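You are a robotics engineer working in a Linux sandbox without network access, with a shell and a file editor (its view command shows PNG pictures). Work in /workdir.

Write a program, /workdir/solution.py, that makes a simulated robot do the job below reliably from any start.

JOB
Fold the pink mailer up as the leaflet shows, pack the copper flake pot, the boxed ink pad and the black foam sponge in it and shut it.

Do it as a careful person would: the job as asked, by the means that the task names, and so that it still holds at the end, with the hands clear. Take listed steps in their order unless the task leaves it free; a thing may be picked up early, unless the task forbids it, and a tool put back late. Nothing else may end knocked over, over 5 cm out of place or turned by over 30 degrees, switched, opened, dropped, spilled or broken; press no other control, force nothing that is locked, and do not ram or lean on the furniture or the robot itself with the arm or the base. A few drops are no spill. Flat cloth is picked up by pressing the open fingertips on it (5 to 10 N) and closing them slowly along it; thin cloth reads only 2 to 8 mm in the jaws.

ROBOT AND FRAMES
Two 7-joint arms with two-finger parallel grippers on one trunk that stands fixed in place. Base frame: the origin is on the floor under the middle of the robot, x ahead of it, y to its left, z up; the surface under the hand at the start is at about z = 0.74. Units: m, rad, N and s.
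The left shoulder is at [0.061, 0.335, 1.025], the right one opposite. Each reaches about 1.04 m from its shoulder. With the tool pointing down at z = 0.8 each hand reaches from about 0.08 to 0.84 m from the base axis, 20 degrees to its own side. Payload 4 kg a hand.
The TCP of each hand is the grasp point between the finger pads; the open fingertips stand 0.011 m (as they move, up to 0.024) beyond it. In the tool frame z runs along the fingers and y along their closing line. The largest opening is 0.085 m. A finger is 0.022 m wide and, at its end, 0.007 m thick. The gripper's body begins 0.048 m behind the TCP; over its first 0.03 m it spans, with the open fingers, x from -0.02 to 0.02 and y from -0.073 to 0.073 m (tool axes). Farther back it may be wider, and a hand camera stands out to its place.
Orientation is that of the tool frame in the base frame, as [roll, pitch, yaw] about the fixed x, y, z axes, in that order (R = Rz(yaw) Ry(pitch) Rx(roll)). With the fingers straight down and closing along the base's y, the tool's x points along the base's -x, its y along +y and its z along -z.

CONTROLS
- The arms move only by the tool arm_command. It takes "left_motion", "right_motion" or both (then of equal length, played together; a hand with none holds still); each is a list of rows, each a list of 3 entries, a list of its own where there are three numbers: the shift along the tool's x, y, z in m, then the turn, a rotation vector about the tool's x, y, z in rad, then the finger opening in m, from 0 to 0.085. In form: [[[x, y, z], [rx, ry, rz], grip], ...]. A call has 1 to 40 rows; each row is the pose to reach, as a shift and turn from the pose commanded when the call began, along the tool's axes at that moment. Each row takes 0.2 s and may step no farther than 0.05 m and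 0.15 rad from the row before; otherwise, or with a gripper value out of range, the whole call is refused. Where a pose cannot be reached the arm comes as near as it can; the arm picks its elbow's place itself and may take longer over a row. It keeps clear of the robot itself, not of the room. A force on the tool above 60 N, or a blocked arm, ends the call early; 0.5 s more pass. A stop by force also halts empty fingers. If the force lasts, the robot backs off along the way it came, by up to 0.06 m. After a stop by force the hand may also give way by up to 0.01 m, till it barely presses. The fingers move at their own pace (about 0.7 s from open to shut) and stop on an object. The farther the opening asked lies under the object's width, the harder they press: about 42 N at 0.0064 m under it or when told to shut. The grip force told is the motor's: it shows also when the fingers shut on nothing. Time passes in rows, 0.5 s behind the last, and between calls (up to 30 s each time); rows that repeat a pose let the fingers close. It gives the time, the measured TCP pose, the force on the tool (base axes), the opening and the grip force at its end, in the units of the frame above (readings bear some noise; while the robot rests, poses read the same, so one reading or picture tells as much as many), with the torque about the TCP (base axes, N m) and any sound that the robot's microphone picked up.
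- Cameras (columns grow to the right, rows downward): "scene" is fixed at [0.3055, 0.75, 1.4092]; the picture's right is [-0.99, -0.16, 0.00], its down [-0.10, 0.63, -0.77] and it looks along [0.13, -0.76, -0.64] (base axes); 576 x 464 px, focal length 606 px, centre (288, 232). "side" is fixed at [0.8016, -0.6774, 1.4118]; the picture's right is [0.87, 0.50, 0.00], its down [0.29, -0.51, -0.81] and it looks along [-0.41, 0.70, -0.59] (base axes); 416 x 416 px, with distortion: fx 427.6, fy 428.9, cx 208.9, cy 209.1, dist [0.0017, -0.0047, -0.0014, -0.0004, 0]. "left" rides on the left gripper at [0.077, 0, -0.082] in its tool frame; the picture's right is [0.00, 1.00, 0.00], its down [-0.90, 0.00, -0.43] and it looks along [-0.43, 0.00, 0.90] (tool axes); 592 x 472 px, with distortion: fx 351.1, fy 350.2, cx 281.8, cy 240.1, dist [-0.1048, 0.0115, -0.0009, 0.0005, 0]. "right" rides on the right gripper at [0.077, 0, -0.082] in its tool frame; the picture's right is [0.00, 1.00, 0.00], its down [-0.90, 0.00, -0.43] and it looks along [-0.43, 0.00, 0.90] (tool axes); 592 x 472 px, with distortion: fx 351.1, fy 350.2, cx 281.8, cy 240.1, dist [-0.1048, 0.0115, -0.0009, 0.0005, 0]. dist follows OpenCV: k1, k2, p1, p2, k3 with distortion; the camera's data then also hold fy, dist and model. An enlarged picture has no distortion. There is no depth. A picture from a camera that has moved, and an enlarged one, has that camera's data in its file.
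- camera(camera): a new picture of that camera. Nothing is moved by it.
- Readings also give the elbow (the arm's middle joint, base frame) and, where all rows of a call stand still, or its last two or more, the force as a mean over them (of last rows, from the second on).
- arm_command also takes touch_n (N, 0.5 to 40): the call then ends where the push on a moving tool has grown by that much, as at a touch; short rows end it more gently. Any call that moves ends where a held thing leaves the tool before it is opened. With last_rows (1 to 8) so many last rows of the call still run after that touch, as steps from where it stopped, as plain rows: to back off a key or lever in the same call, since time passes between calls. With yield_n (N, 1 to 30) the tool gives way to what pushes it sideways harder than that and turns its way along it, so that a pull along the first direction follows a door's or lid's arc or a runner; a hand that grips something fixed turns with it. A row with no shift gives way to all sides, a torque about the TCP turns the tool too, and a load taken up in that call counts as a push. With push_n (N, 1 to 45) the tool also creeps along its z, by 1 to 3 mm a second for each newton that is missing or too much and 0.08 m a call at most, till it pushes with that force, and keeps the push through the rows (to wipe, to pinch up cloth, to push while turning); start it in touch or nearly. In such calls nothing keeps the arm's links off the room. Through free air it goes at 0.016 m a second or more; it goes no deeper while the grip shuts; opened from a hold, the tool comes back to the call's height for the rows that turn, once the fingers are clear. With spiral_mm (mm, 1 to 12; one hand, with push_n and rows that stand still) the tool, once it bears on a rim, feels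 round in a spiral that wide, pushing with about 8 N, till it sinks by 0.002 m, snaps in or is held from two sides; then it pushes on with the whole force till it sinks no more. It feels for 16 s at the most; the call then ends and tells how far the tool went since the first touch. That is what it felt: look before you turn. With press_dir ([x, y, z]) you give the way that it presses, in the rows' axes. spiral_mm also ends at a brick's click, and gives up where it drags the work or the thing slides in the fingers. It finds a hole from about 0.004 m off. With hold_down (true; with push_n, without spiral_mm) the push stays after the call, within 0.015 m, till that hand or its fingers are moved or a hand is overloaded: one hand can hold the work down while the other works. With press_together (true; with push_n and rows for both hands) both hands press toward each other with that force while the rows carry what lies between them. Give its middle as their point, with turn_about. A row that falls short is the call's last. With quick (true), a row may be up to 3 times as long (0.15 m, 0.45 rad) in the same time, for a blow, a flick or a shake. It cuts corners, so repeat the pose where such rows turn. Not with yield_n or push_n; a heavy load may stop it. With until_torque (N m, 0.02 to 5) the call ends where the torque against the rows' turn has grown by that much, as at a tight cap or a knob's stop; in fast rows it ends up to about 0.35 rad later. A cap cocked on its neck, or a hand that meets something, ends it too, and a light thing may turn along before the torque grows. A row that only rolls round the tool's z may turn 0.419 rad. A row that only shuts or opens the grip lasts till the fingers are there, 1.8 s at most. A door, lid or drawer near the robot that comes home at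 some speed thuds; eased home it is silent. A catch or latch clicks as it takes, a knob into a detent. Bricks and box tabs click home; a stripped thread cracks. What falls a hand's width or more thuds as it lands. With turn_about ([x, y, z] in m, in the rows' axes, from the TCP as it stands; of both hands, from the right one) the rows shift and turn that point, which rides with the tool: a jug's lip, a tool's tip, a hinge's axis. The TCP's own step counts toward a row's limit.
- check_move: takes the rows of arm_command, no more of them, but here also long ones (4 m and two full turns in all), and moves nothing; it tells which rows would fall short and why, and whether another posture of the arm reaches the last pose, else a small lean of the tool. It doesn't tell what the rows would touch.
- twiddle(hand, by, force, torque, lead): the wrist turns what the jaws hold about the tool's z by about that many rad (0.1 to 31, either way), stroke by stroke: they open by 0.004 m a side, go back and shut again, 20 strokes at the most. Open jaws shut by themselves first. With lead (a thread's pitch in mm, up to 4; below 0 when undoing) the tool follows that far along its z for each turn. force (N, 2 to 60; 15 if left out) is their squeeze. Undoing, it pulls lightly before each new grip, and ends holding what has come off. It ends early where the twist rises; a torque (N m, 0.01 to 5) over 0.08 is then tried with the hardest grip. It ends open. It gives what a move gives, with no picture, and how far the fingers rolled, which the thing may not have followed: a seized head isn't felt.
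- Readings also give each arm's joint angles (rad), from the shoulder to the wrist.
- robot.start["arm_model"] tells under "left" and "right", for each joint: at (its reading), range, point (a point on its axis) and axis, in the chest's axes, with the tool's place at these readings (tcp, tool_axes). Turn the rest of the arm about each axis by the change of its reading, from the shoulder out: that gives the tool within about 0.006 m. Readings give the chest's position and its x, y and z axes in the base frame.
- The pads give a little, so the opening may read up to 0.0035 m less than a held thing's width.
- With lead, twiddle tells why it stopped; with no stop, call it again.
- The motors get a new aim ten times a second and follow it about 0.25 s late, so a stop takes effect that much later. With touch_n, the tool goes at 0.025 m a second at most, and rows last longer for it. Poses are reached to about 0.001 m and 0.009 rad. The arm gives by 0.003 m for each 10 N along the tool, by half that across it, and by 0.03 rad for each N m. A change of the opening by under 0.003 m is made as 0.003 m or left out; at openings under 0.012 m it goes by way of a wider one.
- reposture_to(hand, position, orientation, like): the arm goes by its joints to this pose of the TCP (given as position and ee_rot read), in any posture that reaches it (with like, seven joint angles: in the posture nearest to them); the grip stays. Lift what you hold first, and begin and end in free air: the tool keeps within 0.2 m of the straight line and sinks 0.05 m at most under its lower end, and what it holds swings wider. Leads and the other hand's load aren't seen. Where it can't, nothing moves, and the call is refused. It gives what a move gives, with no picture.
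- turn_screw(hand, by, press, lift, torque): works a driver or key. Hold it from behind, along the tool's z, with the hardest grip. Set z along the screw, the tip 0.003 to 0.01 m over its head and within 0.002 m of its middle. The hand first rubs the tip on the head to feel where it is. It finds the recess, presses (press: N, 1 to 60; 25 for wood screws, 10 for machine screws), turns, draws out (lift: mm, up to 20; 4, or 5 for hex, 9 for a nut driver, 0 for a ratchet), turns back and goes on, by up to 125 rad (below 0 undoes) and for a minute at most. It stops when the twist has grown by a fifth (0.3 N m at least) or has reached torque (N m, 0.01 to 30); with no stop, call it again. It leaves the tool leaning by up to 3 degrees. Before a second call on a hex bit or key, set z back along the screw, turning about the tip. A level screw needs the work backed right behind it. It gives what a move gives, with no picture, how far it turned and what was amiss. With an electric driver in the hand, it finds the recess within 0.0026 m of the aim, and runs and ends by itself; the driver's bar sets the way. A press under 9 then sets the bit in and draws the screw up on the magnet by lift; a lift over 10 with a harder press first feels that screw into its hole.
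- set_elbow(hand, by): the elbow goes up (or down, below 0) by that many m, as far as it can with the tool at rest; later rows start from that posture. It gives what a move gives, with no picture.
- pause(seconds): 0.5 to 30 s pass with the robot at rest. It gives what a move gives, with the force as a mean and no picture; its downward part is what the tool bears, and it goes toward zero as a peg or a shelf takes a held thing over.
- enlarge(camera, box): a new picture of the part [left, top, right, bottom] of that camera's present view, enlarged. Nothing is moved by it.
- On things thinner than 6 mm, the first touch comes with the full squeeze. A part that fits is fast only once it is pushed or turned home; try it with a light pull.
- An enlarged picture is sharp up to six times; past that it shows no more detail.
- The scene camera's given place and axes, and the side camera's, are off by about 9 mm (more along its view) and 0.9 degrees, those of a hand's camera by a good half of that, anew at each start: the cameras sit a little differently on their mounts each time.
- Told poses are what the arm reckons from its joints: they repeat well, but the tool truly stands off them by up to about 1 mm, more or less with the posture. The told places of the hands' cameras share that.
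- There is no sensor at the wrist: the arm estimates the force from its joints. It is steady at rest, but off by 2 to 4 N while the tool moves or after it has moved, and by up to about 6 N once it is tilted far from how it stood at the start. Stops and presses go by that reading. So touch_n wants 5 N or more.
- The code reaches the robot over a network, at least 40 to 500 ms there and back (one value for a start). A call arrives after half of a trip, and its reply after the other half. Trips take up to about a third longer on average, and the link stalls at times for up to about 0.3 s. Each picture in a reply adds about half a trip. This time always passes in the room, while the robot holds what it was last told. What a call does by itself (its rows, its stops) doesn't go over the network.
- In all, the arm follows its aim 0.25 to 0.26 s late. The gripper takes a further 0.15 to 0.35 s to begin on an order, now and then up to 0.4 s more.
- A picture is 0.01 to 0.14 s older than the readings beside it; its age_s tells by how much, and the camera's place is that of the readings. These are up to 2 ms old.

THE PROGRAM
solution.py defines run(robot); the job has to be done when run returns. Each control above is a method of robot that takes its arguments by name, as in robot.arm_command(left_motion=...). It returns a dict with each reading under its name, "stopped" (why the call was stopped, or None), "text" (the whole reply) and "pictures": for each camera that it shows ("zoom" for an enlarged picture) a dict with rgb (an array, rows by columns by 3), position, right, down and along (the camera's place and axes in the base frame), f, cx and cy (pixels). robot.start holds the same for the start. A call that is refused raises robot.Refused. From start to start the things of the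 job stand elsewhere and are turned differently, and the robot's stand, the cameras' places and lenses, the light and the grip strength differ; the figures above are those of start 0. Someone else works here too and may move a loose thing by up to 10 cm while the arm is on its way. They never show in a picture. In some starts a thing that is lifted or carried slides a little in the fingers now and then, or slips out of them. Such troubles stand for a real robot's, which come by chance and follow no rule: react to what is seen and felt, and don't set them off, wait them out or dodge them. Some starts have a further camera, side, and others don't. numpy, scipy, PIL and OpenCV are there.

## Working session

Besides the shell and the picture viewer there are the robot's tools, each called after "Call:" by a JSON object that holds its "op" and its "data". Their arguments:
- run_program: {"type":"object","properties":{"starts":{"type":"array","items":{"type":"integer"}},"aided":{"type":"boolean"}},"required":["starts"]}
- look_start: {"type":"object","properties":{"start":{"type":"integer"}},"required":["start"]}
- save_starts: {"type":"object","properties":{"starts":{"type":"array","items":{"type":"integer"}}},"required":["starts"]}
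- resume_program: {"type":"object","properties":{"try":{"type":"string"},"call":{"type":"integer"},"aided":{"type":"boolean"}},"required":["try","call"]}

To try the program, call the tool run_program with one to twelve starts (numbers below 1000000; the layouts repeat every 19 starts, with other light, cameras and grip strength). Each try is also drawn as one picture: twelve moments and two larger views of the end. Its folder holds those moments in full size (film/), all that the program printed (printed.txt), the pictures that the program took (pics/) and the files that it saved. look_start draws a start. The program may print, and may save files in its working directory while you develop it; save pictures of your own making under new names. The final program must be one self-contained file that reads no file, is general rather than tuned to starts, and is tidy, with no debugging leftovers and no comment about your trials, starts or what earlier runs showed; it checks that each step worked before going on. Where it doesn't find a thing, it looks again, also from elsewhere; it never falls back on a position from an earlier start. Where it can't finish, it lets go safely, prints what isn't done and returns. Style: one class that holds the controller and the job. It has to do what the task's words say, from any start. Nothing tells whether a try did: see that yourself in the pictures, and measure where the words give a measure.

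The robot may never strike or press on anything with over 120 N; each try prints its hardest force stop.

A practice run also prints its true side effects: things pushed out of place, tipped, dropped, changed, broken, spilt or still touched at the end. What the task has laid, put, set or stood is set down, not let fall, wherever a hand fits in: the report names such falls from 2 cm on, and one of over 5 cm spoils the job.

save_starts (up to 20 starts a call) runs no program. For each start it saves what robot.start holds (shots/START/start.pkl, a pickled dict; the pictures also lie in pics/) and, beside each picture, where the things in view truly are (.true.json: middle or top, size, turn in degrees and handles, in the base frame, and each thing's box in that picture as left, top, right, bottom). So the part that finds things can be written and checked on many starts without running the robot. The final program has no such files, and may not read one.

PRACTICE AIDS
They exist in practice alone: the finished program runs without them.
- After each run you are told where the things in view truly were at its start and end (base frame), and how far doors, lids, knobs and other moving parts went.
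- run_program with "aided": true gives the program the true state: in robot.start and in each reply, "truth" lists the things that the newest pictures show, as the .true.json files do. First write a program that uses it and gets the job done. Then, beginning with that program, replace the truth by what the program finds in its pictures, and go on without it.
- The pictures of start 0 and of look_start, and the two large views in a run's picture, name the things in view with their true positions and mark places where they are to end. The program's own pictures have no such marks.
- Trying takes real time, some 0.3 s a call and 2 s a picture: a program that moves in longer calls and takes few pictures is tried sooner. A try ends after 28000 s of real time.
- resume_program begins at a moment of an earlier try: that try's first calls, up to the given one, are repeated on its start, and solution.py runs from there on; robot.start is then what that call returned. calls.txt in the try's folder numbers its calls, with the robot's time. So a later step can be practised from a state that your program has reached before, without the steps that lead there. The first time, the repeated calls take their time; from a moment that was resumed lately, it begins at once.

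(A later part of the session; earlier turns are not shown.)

```bash
cd /workdir && wc -l dev/*.py && cat dev/head.py
```

```text
   329 dev/body.py
   279 dev/body_051.py
   322 dev/body_055.py
   185 dev/core_old.py
    92 dev/dbg.py
    26 dev/e1.py
    23 dev/e2.py
    21 dev/e3.py
    19 dev/e4.py
    15 dev/e5.py
    18 dev/e6.py
    15 dev/e7.py
   113 dev/geo.py
    93 dev/head.py
    90 dev/lib.py
     9 dev/mk.py
    45 dev/mock.py
   486 dev/st.py
   220 dev/st_046.py
   399 dev/st_051.py
   477 dev/st_055.py
   175 dev/vis.py
     9 dev/x1.py
    23 dev/x2.py
    19 dev/x3.py
     6 dev/x4.py
    13 dev/x5.py
    15 dev/x6.py
  3536 total
import re
from contextlib import suppress
from functools import partial
from itertools import product

import cv2
import numpy as np
from scipy.optimize import least_squares
from scipy.spatial.transform import Rotation

A = np.array
DOWN = np.diag([-1.0, 1.0, -1.0])
LEFT, RIGHT = 1, -1
HAND = {LEFT: "left", RIGHT: "right"}
OPEN = 0.085
CARD = 0.003
TABLE = 0.74
BENCH = A([0.49, 0.0, TABLE])  # where both arms reach every fold
POT, INK_PAD, SPONGE = "copper flake pot", "boxed ink pad", "black foam sponge"
# kind -> its place in the mailer, its length and width, the lean that keeps the hand off the open lid
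GOODS = {POT: ((0.027, 0.024), 0.037, 0.037, 15),
         SPONGE: ((0.024, -0.031), 0.05, 0.024, 15),
         INK_PAD: ((-0.018, 0.014), 0.035, 0.035, 0)}
FLOOR = (110, 170)  # the mailer's floor, in millimetres


def rot(axis, degrees):
    return Rotation.from_euler(axis, degrees, degrees=True).as_matrix()


def blank_panels():
    """The mailer's panels: name -> (parent, hinge point, hinge axis, outline).

    Coordinates are those of the flat blank: u runs from the middle of the base
    toward the lid, v to the left. A positive turn about the axis folds inward.
    """
    def oblong(u0, u1, v0, v1):
        return [(u0, v0), (u1, v0), (u1, v1), (u0, v1)]

    tuck = [(229.5, 77.5), (270, 77.5), (282, 71), (286.5, 59)]
    panels = {
        "base": (None, (0, 0), (0, 1), oblong(-56.5, 56.5, -93.5, 93.5)),
        "front": ("base", (-56.5, 0), (0, 1), oblong(-120, -56.5, -90, 90)),
        "back": ("base", (56.5, 0), (0, -1), oblong(56.5, 120, -90, 90)),
        "lid": ("back", (120, 0), (0, -1), oblong(120, 229.5, -82, 82)),
        "tuck": ("lid", (229.5, 0), (0, -1), tuck + [(u, -v) for u, v in tuck[::-1]]),
    }
    ear = [(117.5, 90), (115.5, 119), (102, 142.5), (63, 142.5), (60, 139), (60, 90)]
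    wing = [(123, 82), (126, 94), (132, 105), (141, 117), (152, 127), (168, 136.5),
            (204, 136.5), (223, 82)]
    for s in HAND:
        for name, parent, hinge, outline in (
                ("front ear", "front", 90, [(-u, v) for u, v in ear]),
                ("back ear", "back", 90, ear),
                ("outer", "base", 93.5, oblong(-58, 58, 93.5, 156.5)),
                ("top", ("outer", s), 156.5, oblong(-54, 54, 156.5, 163.5)),
                ("inner", ("top", s), 163.5, [(-54, 163.5), (54, 163.5), (51.5, 224), (-51.5, 224)]),
                ("wing", "lid", 82, wing)):
            panels[name, s] = (parent, (0, s * hinge), (s, 0), [(u, s * v) for u, v in outline])
    return {name: (parent, A([*point, 1.5]) / 1000, A([*axis, 0.0]), A(outline) / 1000)
            for name, (parent, point, axis, outline) in panels.items()}


PANELS = blank_panels()


def panel_frame(name, folds):
    """Turn and shift that carry a panel from the flat blank to its folded place."""
    parent, point, axis, _ = PANELS[name]
    if parent is None:
        return np.eye(3), np.zeros(3)
    turn, shift = panel_frame(parent, folds)
    own = cv2.Rodrigues(axis * np.radians(folds.get(name, 0.0)))[0]
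    return turn @ own, shift + turn @ (point - own @ point)


def tool(s, yaw, out=0.0, back=0.0):
    """Fingers down, spun by yaw, the hand leaning to side s and toward the lid."""
    return rot("x", -s * out) @ rot("y", back) @ rot("z", s * yaw) @ DOWN


def finger_length(grip):
    """How far the fingertips stand beyond the TCP."""
    return float(np.interp(grip, [0, 0.02, 0.04, 0.055, 0.07, 0.085],
                           [0.024, 0.024, 0.0224, 0.0199, 0.016, 0.0108]))


def finger_reach(turn, grip, way):
    """How far the fingertips' foremost corner stands out from their middle along way."""
    x, y, z = turn.T @ way
    return 0.011 * abs(x) + max((grip / 2 + 0.004) * abs(y), (grip / 2 + 0.0067) * abs(y) - 0.001 * z)
```

```bash
cd /workdir && cat dev/st.py
```

```text
    # ---- goods

    @staticmethod
    def over_thing(place, height, closing, lean, width, grip):
        """The pose that grips a thing of that width along the direction closing, the hand leaning toward its camera."""
        turn = rot("z", closing - 90) @ rot("y", -lean) @ DOWN
        return A([*place, TABLE + height + 0.007]) - turn @ [0, 0, finger_length(width)], turn, grip

    def pick_up(self, kind, lean):
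        """Find one of the goods afresh and grip it. Gives the hand and its closing direction."""
        thing = self.look_closer(self.goods.pop(kind)["middle"], kind) if kind in self.goods else None
        if thing is None:
            self.find_goods([kind])
            thing = self.goods[kind]
        place, width = thing["middle"], GOODS[kind][2]
        s = LEFT if place[1] > 0 else RIGHT
        corners = mailer_corners(*self.origin[:2], self.heading, self.folds)
        others = [good["middle"] for good in self.goods.values() if good is not thing] + list(corners[corners[:, 2] > TABLE + 0.02, :2])

        def merit(closing):
            reach = 0.04 * rot("z", closing)[:2, 0]
            room = min([0.05] + [np.linalg.norm(place + way * reach - other) for way in (1, -1) for other in others])
            return room - 1e-5 * abs(s * (closing - 90) - 60)

        spins = (s * (thing["angle"] + A([0, 180] if kind == SPONGE else [0, 90, 180, 270])) + 20) % 360 - 20
        for closing in sorted((90 + s * spin for spin in spins if spin < 295), key=merit, reverse=True):
            pose = self.over_thing(place, 0, closing, lean, width, width + 0.028)
            if self.reaches({s: [self.raised(pose, 0.09), pose]}):
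                break
        else:
            raise RuntimeError("the " + kind + " is out of reach")
        self.go(s, self.raised(pose, 0.09), self.raised(pose, 0.035))
        if not self.go(s, pose, step=0.01, touch_n=14):
            raise RuntimeError("a finger landed on something beside the " + kind)
        self.grip(s, width - (0.012 if kind == SPONGE else 0.009))
        self.note("picked", s)  #D
        if kind != SPONGE and self.opening(s) < self.aim[s][2] + 0.002:
            raise RuntimeError("the fingers missed the " + kind)
        self.picked = s, self.aim[s]
        return s, closing

    def set_down(self, s, pose, leeway):
        """Lower what the hand holds until it stands, at most leeway short of the pose."""
        self.go(s, self.raised(pose, leeway + 0.008), step=0.02, carrying=True)
        self.go(s, self.raised(pose, -0.0005), step=0.01, carrying=True, touch_n=10)
        self.note("set", s)  #D
        if self.aim[s][0][2] > pose[0][2] + leeway:
            raise RuntimeError("something is in the way below")
        self.picked = None

    def in_the_way(self, place):
        """Whether the blank, as it is turned round, or a folding hand would sweep a place."""
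        centres = (self.origin[:2], BENCH[:2], (min(self.origin[0], 0.45), 0))
        return any(np.linalg.norm(place - centre) < room for centre, room in zip(centres, (0.34, 0.42, 0.38)))

    def put_aside(self, kind):
        start = self.goods[kind]["middle"]
        spots = [A([x, np.sign(start[1]) * y]) for x in np.arange(0.36, 0.66, 0.02) for y in np.arange(0.4, 0.54, 0.02)]
        spots = [spot for spot in spots if not self.in_the_way(0.97 * spot) and free_table(self.overview, spot)
                 and all(np.linalg.norm(spot - good["middle"]) > 0.11 for name, good in self.goods.items() if name != kind)]
        if not spots:
            raise RuntimeError("no room to put the " + kind + " aside")
        spot = min(spots, key=lambda spot: np.linalg.norm(spot - start))
        s, closing = self.pick_up(kind, 0)
        width = GOODS[kind][2]
        pose = self.over_thing(spot, 0, closing, 0, width, self.aim[s][2])
        self.go(s, self.raised(self.aim[s], 0.04), self.raised(pose, 0.04), step=0.02, carrying=True)
        self.set_down(s, pose, 0.015)
        self.let_go(s, width + 0.02, 0.09)
        del self.goods[kind]
        self.look_closer(spot, kind)

    def clear_table(self):
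        if len(self.goods) < len(GOODS):
            self.find_goods(GOODS, self.overview)
        for kind in sorted(GOODS, key=lambda kind: -abs(self.goods[kind]["middle"][1])):
            if self.in_the_way(self.goods[kind]["middle"]):
                self.put_aside(kind)

    def table_is_clear(self):
        return all(kind in self.goods and not self.in_the_way(self.goods[kind]["middle"]) for kind in GOODS)

    def is_packed(self, kind):
        """Look into the mailer: the floor shows whether one more thing lies on it."""
        view, = self.photograph({LEFT: self.viewpoint(self.origin + self.axes @ [-0.01, 0, 0], tool(LEFT, 90, out=13), 0.37)})
        grid = np.dstack([*(np.indices(FLOOR) - A(FLOOR)[:, None, None] / 2) / 1000, np.full(FLOOR, 0.02)])
        pixels = project(view, self.origin + grid @ self.axes.T)
        taken = (sample(view, "pink", pixels) < 0.14) & (sample(view, "clear", pixels) > 0.99)
        floor = cv2.morphologyEx(taken.astype(np.float32), cv2.MORPH_OPEN, np.ones((7, 7)))
        self.note("contents", view, floor)  #D
        self.park(LEFT)
        if floor.sum() > self.floor.sum() + 450:
            self.packed.add(kind)
        self.floor = floor
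        return kind in self.packed

    def slot(self, kind):
        """The thing's own place in the mailer or, if that is taken, the freest one that the hand fits into."""
        own, length, width, lean = GOODS[kind]
        crowd = cv2.blur(self.floor, (int(1000 * width) + 16, int(1000 * length)))
        u, v = (np.indices(FLOOR) - A(FLOOR)[:, None, None] / 2) / 1000
        fits = (u > length / 2 - 0.046) & (u < (0.049 - length / 2 if lean else -0.01)) & (np.abs(v) < 0.046 - width / 2)
        best = np.argmin(np.where(fits, np.maximum(crowd - 0.03, 0) + np.hypot(u - own[0], v - own[1]), np.inf))
        return A([u.flat[best], v.flat[best], 0.0]), crowd.flat[best] > 0.03

    def pack(self, kind):
        *_, width, lean = GOODS[kind]
        spot, crowded = self.slot(kind)
        s, _ = self.pick_up(kind, lean)
        pose = self.over_thing((self.origin + self.axes @ spot)[:2], CARD, self.heading + 90, lean, width, self.aim[s][2])
        above = self.raised(pose, 0.085)
        beside = above[0] + self.axes @ [-0.02, s * 0.16, 0], *above[1:]
        self.go(s, self.raised(self.aim[s], 0.06), beside, above, step=0.03, carrying=True)
        self.set_down(s, pose, 0.035 if crowded else 0.015)
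        if crowded and self.opening(s) > self.aim[s][2] + 0.002:
            self.packed.add(kind)
        self.grip(s, (width if kind == SPONGE else self.opening(s)) + 0.007)
        self.go(s, (*above[:2], self.aim[s][2]), (*beside[:2], self.aim[s][2]), step=0.02)

    # ---- folds

    def on_base(self, s, v, lean):
        """Both fingertips on the base, the hand leaning away from the front wall."""
        spin = (180 + s * self.heading + 42) % 360 - 42
        turn = rot("z", s * (np.clip(spin, -20, 295) - spin)) @ tool(s, 180, back=lean)
        return self.against([0.03, v, CARD], [0, 0, -1], turn, OPEN)

    def hold_base(self, s, pose):
        self.go(s, self.upright_over(s, pose, 0.14), self.raised(pose, 0.04), self.raised(pose, 0.005))
        self.go(s, self.raised(pose, -0.008), step=0.006)
        self.bear_down(s, 42)

    def front_finger(self, s, lean, tilt=0.0):
        """The shut fingers' back toward the front wall, in the spin that suits this wrist."""
        return rot("y", lean) @ tool(s, 90 if 0 <= (90 + s * self.heading) % 360 < 200 else 270, out=tilt)

    def at_front_edge(self, s, v, angle, radius, height=-0.0015):
        a = np.radians(angle)
        return self.at([-0.0632 - radius * np.cos(a), v, height + radius * np.sin(a)], self.front_finger(s, 3), 0.0)

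    def lift_front_edge(self, s, v):
        """Push on the front wall's cut edge and lift it by friction, so that a finger can get under."""
        tip = partial(self.at_front_edge, s, v)
        self.go(s, tip(0, 0.07, 0.12), tip(0, 0.07, 0.006))
        self.go(s, tip(0, 0.07), tip(0, 0.048), step=0.004)
        self.note("preload", s)  #D
        self.go(s, *[tip(a, 0.048) for a in range(5, 56, 10)], step=0.004)
        self.go(s, tip(55, 0.07), tip(40, 0.1), step=0.02)

    def front_sweep(self, s, v, tilt, to):
        """The way in behind the front wall, and the arc that pushes it round."""
        turn, start = self.front_finger(s, -25, tilt), self.folds["front"]
        arc = [self.behind("front", (-0.107, v), {"front": a}, turn) for a in np.linspace(max(20, start - 25), to, 10)]
        if start < 45:
            way_in = [self.against([u, v, z], [0, 0, -1], turn, 0.0) for u, z in ((-0.135, 0.04), (-0.133, 0.0005), (-0.112, 0.0005))]
        else:
            way_in = [(arc[0][0] + self.axes @ [-0.02, 0, z], *arc[0][1:]) for z in (0.05, 0.01)]
        return [self.upright_over(s, way_in[0], 0.08), *way_in], arc

    def plan_front(self, lean, to):
        """Which hand pushes the front wall, where along it and how tilted, and the pose of the hand that holds the base."""
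        first = RIGHT if (self.origin + self.axes @ [0.3, 0, 0])[1] > 0 else LEFT
        for less, tilt, side, s in product((0, 7), (0, 20, -20, 35, -35), (1, -1), (first, -first)):
            v, hold = side * s * 0.035, self.on_base(-s, side * s * 0.015, lean - less)
            way_in, arc = self.front_sweep(s, v, tilt, to)
            lift = [self.at_front_edge(s, v, 0, 0.07, height) for height in (0.12, 0) if self.folds["front"] < 6]
            if self.reaches({-s: [self.upright_over(-s, hold, 0.14), self.raised(hold, 0.04), hold], s: lift + way_in + arc[::3]}):
                self.note("plan", s, v, tilt)  #D
                return s, v, tilt, hold
        raise RuntimeError("the front wall is out of reach")

    def push_front(self, lean, to):
        s, v, tilt, hold = self.plan_front(lean, to)
        self.hold_base(-s, hold)
        if self.folds["front"] < 6:
            self.lift_front_edge(s, v)
            self.locate({"front": 12}, [s])
            if self.folds["front"] < 4.5:
                raise RuntimeError("the front wall's edge did not lift")
        way_in, arc = self.front_sweep(s, v, tilt, to)
        self.go(s, *way_in[:2])
        self.go(s, *way_in[2:], *arc, step=0.015)
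        self.note("pushed", s)  #D
        self.go(s, *arc[-2:0:-1], self.raised(arc[1], 0.06), step=0.02)
        self.ease_off(-s)

    def front_grip(self, s, v, slant, fold, grip=0.0, gap=0.0):
        return self.astride(s, "front", (-0.085, s * v), {"front": fold}, slant, grip, gap)

    def pinch_front(self, s, v, slant, fold):
        """Take the front wall by its faces, as a handle; that stands it up and draws the base along."""
        pose = partial(self.front_grip, s, v, slant, fold)
        self.origin = self.origin - 0.045 * (np.cos(np.radians(self.folds["front"])) - np.cos(np.radians(fold))) * self.axes[:, 0]
        self.go(s, self.raised(pose(0.05, 0.05), 0.04), pose(0.05, 0.05), pose(0.05))
        self.pinch(s)
        return pose

    def pinch(self, s):
        self.grip(s, 0.0)
        if not 0.001 < self.opening(s) < 0.007:
            raise RuntimeError("the fingers did not close on the card")

    def slide_to(self, s, pose, origin):
        """Slide the mailer, held in pose(), to origin and turn it square to the robot."""
        start, heading, stops = self.origin, self.heading, []
        for k in np.linspace(0, 1, 2 + int(abs(heading) / 5))[1:]:
            self.origin, self.heading = start + min(2 * k, 1) * (origin - start), heading * (1 - k)
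            stops.append(pose())
        self.go(s, *stops, step=0.015, pace=0.08)

    def plan_handle(self):
        """A hand, a place on the front wall and a slant in which it can take the wall and turn the mailer square."""
        first = LEFT if self.heading > 0 else RIGHT
        for slant, s in product((0, 20, -20), (first, -first)):
            v = 0.03 if slant >= 0 else -0.03
            pose = self.front_grip(s, v, slant, 88)
            if s * self.heading > -100 and self.reaches({s: [self.raised(pose, 0.1), pose]}):
                self.note("plan", s, v, slant)  #D
                return s, v, slant
        raise RuntimeError("the front wall is out of reach")

    def square_up(self):
        s, v, slant = self.plan_handle()
        self.slide_to(s, self.pinch_front(s, v, slant, 88), A([min(self.origin[0], 0.45), 0, TABLE]))
        self.let_go(s)

    def is_square(self):
        return abs(self.heading) < 8 and abs(self.origin[1]) < 0.03 and self.origin[0] < 0.5

    def crease_back(self, s=RIGHT):
        """One hand tips the blank by its front wall, so that the other can take the back wall and fold it."""
        def pose(fold, grip=0.0, gap=0.0, roll=0.0):
            return self.rolled(self.astride(s, "back", (0.1, s * 0.082), {"back": fold}, 62, grip, gap), -s, roll)

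        level = self.pinch_front(-s, 0.04, 0, 88)()
        ready = pose(0, 0.05, 0.08, 17)
        self.move({-s: [self.rolled(level, -s, 17)], s: [self.raised(ready, 0.1)]})
        self.go(s, ready, pose(0, 0.05, 0, 17))
        self.pinch(s)
        for fold, roll in ((15, 17), (30, 11), (45, 5), (60, 0)):
            self.move({s: [pose(fold, roll=roll)], -s: [self.rolled(level, -s, roll)]}, pace=0.07)
        self.let_go(-s)
        self.park(-s)
        self.go(s, pose(75), pose(90))
        self.slide_to(s, lambda: pose(90), BENCH)
        self.go(s, *map(pose, np.linspace(90, 138, 6)), step=0.02)
        self.note("back", s)  #D
        self.go(s, *map(pose, np.linspace(130, 75, 6)))
        self.let_go(s, distance=0.08)
        self.park(s)
        self.settle_arms()

    def push_ear(self, s, wall, upright):
        """Push an ear right round against its wall, so that it stays square when it springs back."""
        ear = (wall + " ear", s)

        def pose(fold):
            if wall == "front":
                u, out, back = -0.09, np.interp(fold, [-60, 20], [0, 48]), np.interp(fold, [-60, 20, 175], [0, 15, 20])
            else:
                u, out, back = 0.086, np.interp(fold, [0, 175], [60, 56]), np.interp(fold, [0, 175], [0, -12])
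            return self.behind(ear, (u, s * 0.127), {wall: upright, ear: fold}, tool(s, 20, out, back))

        first = min(self.folds[ear] - 30, 30)
        self.go(s, self.raised(self.drawn_back(pose(first), 0.06), 0.03), self.drawn_back(pose(first), 0.06), pose(first))
        self.go(s, *map(pose, np.linspace(first, 178, 15)), step=0.02)
        self.note("ear", s)  #D
        self.go(s, pose(150), pose(120), pose(90), self.drawn_back(pose(80), 0.07), step=0.02)

    def fold_front_ear(self, s):
        self.slide_to(-s, self.pinch_front(-s, 0.06, 10, 85), BENCH)
        self.push_ear(s, "front", 85)
        self.let_go(-s)

    def lid_pose(self, s, fold, grip=0.0, gap=0.0):
        """The hand astride the lid's side; the lid's own crease gives a little as the back wall is raised by it."""
        folds = {"back": fold, "lid": np.interp(fold, [55, 87], [0, 3.5])}
        return self.astride(s, "lid", (0.196, s * 0.05), folds, 60, grip, gap)

    def hold_lid(self, s, to):
        start = self.folds["back"] + 0.5 * self.folds["lid"]
        ready = self.lid_pose(s, start, 0.06, 0.11)
        self.go(s, self.raised(ready, 0.05), ready, self.lid_pose(s, start, 0.06))
        self.pinch(s)
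        self.go(s, *[self.lid_pose(s, fold) for fold in np.linspace(start, to, 4)], step=0.02)
        self.slide_to(s, lambda: self.lid_pose(s, to), BENCH)

    def fold_back_ear(self, s):
        self.hold_lid(-s, 75)
        self.push_ear(s, "back", 75)
        self.let_go(-s, distance=0.11)

    def side_finger(self, s, point, lean, grip=0.0):
        """The pose with the inner fingertip at point and the hand leaning outward."""
        return self.at(point, tool(s, 0 if grip else 10, out=lean), grip, (0, -s * (grip / 2 + 0.003), 0))

    @staticmethod
    def side_spot(s, outer, curl):
        """Where a fingertip bears on the inner wall as the side is rolled."""
        frame, shift = panel_frame(("inner", s), {("outer", s): outer, ("top", s): curl / 2, ("inner", s): curl / 2})
        return frame @ [-0.012, s * 0.2, -0.003] + shift

    def side_astride(self, s, curl):
        point, lean = self.side_spot(s, 90, curl), np.interp(curl, [50, 90, 135, 180], [58, 36, 14, 0])
        return self.side_finger(s, point, lean, (0.098 - s * point[1]) / np.cos(np.radians(lean)) - 0.006)

    def roll_side(self, s):
        """Sweep side s up and over until the jaws are astride it; the other hand tips the blank to let a finger under."""
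        level = self.aim[-s]
        ready, under = (self.side_finger(s, [-0.012, s * v, 0.012], 52) for v in (0.245, 0.2))
        arc = [self.side_finger(s, self.side_spot(s, a, a / 2), 52) for a in (22, 36, 50)]
        arc += [self.side_finger(s, self.side_spot(s, 50 + 38 * k, 25 + 25 * k), 52 + 6 * k, 0.012 + 0.045 * k) for k in np.linspace(0, 1, 10)]
        self.move({-s: [self.rolled(level, -s, 7)], s: [self.raised(ready, 0.08), ready]})
        self.go(s, under, step=0.02)
        self.move({-s: [level], s: arc[:1]}, step=0.015)
        self.go(s, *arc[1:], step=0.02)
        self.note("side88")  #D
        self.go(-s, self.lid_pose(-s, 87), step=0.01)
        self.go(s, *[self.side_astride(s, curl) for curl in range(55, 151, 5)])
        self.note("side180")  #D

    def clamp_pose(self, s, height, grip):
        """The jaws deep astride a rolled side wall, pitched so that the palm lies over its top."""
        return *self.at([0.026, s * 0.0902, height], tool(s, 0, back=-35), 0.0)[:2], grip

    def press_tabs(self, s):
        """Squeeze the wall flush, then ease the jaws and let the palm press its tabs down into their slots."""
        self.grip(s, 0.003)
        self.grip(s, 0.0075)
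        self.go(s, *[self.clamp_pose(s, -0.005, 0.0075)] * 8, step=0.003)
        self.note("seat", s)  #D
        self.go(s, self.clamp_pose(s, 0.017, 0.0075), step=0.01)

    def prop_front(self, s):
        """Leave the lid to push the front wall upright, or its ear would hold up the clamped side wall's top."""
        def pose(u):
            return self.against([u, -s * 0.012, 0.052], [1, 0, 0], tool(s, 0, out=52, back=-10), 0.0)

        held, ready = self.aim[s], self.drawn_back(pose(-0.08), 0.08)
        self.let_go(s, distance=0.11)
        clear = self.aim[s]
        self.go(s, self.raised(ready, 0.08), ready, pose(-0.08))
        self.go(s, pose(-0.03), step=0.005, touch_n=20)
        self.note("prop", s)  #D
        self.go(s, pose(-0.08), self.drawn_back(pose(-0.08), 0.15), clear, (*held[:2], clear[2]))
        self.pinch(s)

    def fold_side(self, s):
        self.hold_lid(-s, 72)
        self.clicks = 0
        self.roll_side(s)
        self.go(s, self.clamp_pose(s, 0.019, 0.04), self.clamp_pose(s, 0.021, 0.02), step=0.01)
        for press in range(6):
            if press % 2 == 0:
                self.grip(s, 0.003)
                self.note("deep", s)  #D
                self.prop_front(-s)
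            self.press_tabs(s)
            if self.clicks:
                break
        self.let_go(s, 0.035, 0.08)
        self.let_go(-s, distance=0.11)

    def push_tuck(self, s):
        def pose(fold):
            return self.behind("tuck", (0.272, s * 0.03), {"back": 87, "lid": 3.5, "tuck": fold}, tool(s, 90, out=15))

        self.go(s, self.raised(pose(-25), 0.06), pose(-25))
        self.go(s, *map(pose, np.linspace(-25, 118, 10)), step=0.02)
        self.go(s, pose(90), pose(60), self.raised(pose(45), 0.04), step=0.02)

    def pinch_wing(self, s, folds):
        """One finger leads the wing round while the other backs the lid, until the two are pinched flat."""
        lid, corner = panel_frame("lid", folds)
        turn = lid @ rot("y", 90) @ tool(s, 90, out=75)

        def pose(fold):
            a = np.radians(fold)
            inward, aside = 0.04 * np.sin(a) - 0.004 * np.cos(a), 0.04 * np.cos(a) + 0.003 * np.sin(a)
            grip = max(inward, 0.0) + 0.001
            return self.at(lid @ [0.183, s * (0.082 + aside), min(inward, 0) + grip / 2 - 0.001] + corner, turn, grip if grip > 0.012 else 0.0)

        ready = self.drawn_back(pose(-30), 0.05)
        self.go(s, self.raised(ready, 0.12), ready, pose(-30))
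        self.go(s, *map(pose, np.linspace(-30, 100, 14)), *map(pose, np.linspace(105, 175, 15)), step=0.02)
        self.grip(s, 0.0)
        self.note("wing", s)  #D
        self.go(s, *map(pose, np.linspace(165, 80, 8)), self.drawn_back(pose(80), 0.04), step=0.02)

    def fold_tuck_and_wing(self):
        self.settle_arms()
        self.hold_lid(LEFT, 87)
        self.push_tuck(RIGHT)
        self.park(RIGHT)
        self.pinch_wing(RIGHT, {"back": 87, "lid": 3.5})
        self.let_go(LEFT, distance=0.11)

    def steady_box(self, s):
        """Two fingertips press on the outer edge of a side wall's top, clear of the lid's way."""
        pose = self.at([-0.02, s * 0.099, 0.0655], tool(s, 270, out=15), 0.05)
        self.go(s, self.raised(pose, 0.1), self.raised(pose, 0.008))
        self.go(s, self.raised(pose, -0.003), step=0.005)
        self.bear_down(s, 18)

    def fold_last_wing(self):
        self.steady_box(RIGHT)
        self.pinch_wing(LEFT, {"back": self.folds["back"], "lid": self.folds["lid"]})
        self.ease_off(RIGHT)

    def over_corner(self, s, lid, tuck, on_tuck, on_lid):
        """One fingertip on the tuck flap and the other on the lid, at these distances from their crease."""
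        folds = {"back": 89, "lid": lid, "tuck": tuck}
        front, back = (frame @ [0.2295 + distance, s * 0.03, 0] + shift
                       for (frame, shift), distance in ((panel_frame("tuck", folds), on_tuck), (panel_frame("lid", folds), -on_lid)))
        span = back - front
        lean, grip = min(np.degrees(np.arctan2(-span[2], span[0])), np.interp(lid, [5, 35], [0, 20])), np.linalg.norm(span)
        return self.at(front + rot("y", lean) @ [grip / 2, 0, 0], tool(s, 270, back=lean), grip)

    def shut_lid(self, s=LEFT):
        """The open jaws ride on the corner of lid and tuck flap, and steer the flap in behind the front wall."""
        def press(lid):
            frame, shift = panel_frame("lid", {"back": 89, "lid": lid})
            return self.at(frame @ [0.195, s * 0.03, 0] + shift - [0.032, 0, 0], tool(s, 270), 0.06)

        self.steady_box(-s)
        stages = [(-12, 50, 0.018, 0.02), (0, 59, 0.018, 0.02), (15, 62, 0.02, 0.02), (30, 70, 0.025, 0.025), (42, 90, 0.03, 0.032),
                  (52, 107, 0.032, 0.038), (60, 110, 0.032, 0.04), (68, 107, 0.027, 0.04), (75, 102, 0.018, 0.04)]
        poses = [self.over_corner(s, *stage) for stage in stages]
        self.go(s, self.raised(poses[0], 0.04), poses[0])
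        self.go(s, *poses[1:], step=0.008, pace=0.06)
        self.note("lid75")  #D
        self.go(s, press(76), press(85), press(93), step=0.006)
        self.note("home")  #D
        self.go(s, self.raised(press(90), 0.05), step=0.01)
        self.ease_off(-s)

    # ---- the job

    def steps(self):
        """The steps in their order: name, action, the folds it should leave and any further check."""
        yield "clear room round the blank", self.clear_table, {}, self.table_is_clear
        yield "raise the front wall", partial(self.push_front, 16, 125), {"front": 62}
        yield "turn the blank square", self.square_up, {}, self.is_square
        yield "crease the front wall", partial(self.push_front, 30, 170), {"front": 84, **{("front ear", s): -36 for s in HAND}}
        yield "raise the back wall", self.crease_back, {"back": 60}
        for wall, fold in (("front", self.fold_front_ear), ("back", self.fold_back_ear)):
            for s in HAND:
                yield f"fold the {HAND[s]} {wall} ear", partial(fold, s), {(wall + " ear", s): 90}
        for s in (RIGHT, LEFT):
            rolled = {"front": 89, "back": 88, ("outer", s): 90, ("top", s): 89, ("inner", s): 91}
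            yield f"roll the {HAND[s]} side wall", partial(self.fold_side, s), rolled
        for kind in GOODS:
            yield "pack the " + kind, partial(self.pack, kind), {}, partial(self.is_packed, kind)
        yield "fold the tuck flap and the right wing", self.fold_tuck_and_wing, {"tuck": 64, ("wing", RIGHT): 98}
        yield "fold the left wing", self.fold_last_wing, {("wing", LEFT): 98}
        shut = {"back": 89, "lid": 90, "tuck": 89, ("wing", LEFT): 95, ("wing", RIGHT): 95}
        yield "shut the lid", self.shut_lid, shut, lambda: self.folds["back"] + self.folds["lid"] > 175

    def attempt(self, name, action, folds, check=lambda: True):
        """Do a step, look whether it worked, and do it again if not."""
        for _ in range(4):
            try:
                action()
            except self.troubles as trouble:
                print(f"While trying to {name}: {trouble}")
                self.back_off()
            self.locate(folds)
            if all(self.folds[panel] > fold - 11 for panel, fold in folds.items() if fold > 0) and check():
                return
            self.note("again")  #D
        raise RuntimeError("could not " + name)

    def run(self):
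        steps = list(self.steps())
        try:
            self.survey()
            while steps:
                self.note("step", steps[0][0])  #D
                self.attempt(*steps[0])
                del steps[0]
            print("The mailer is folded, packed and shut.")
        except self.troubles as trouble:
            self.note("abort")  #D
            with suppress(*self.troubles):
                self.back_off()
            print(f"Stopped: {trouble}. Not done: " + "; ".join(step[0] for step in steps))
```

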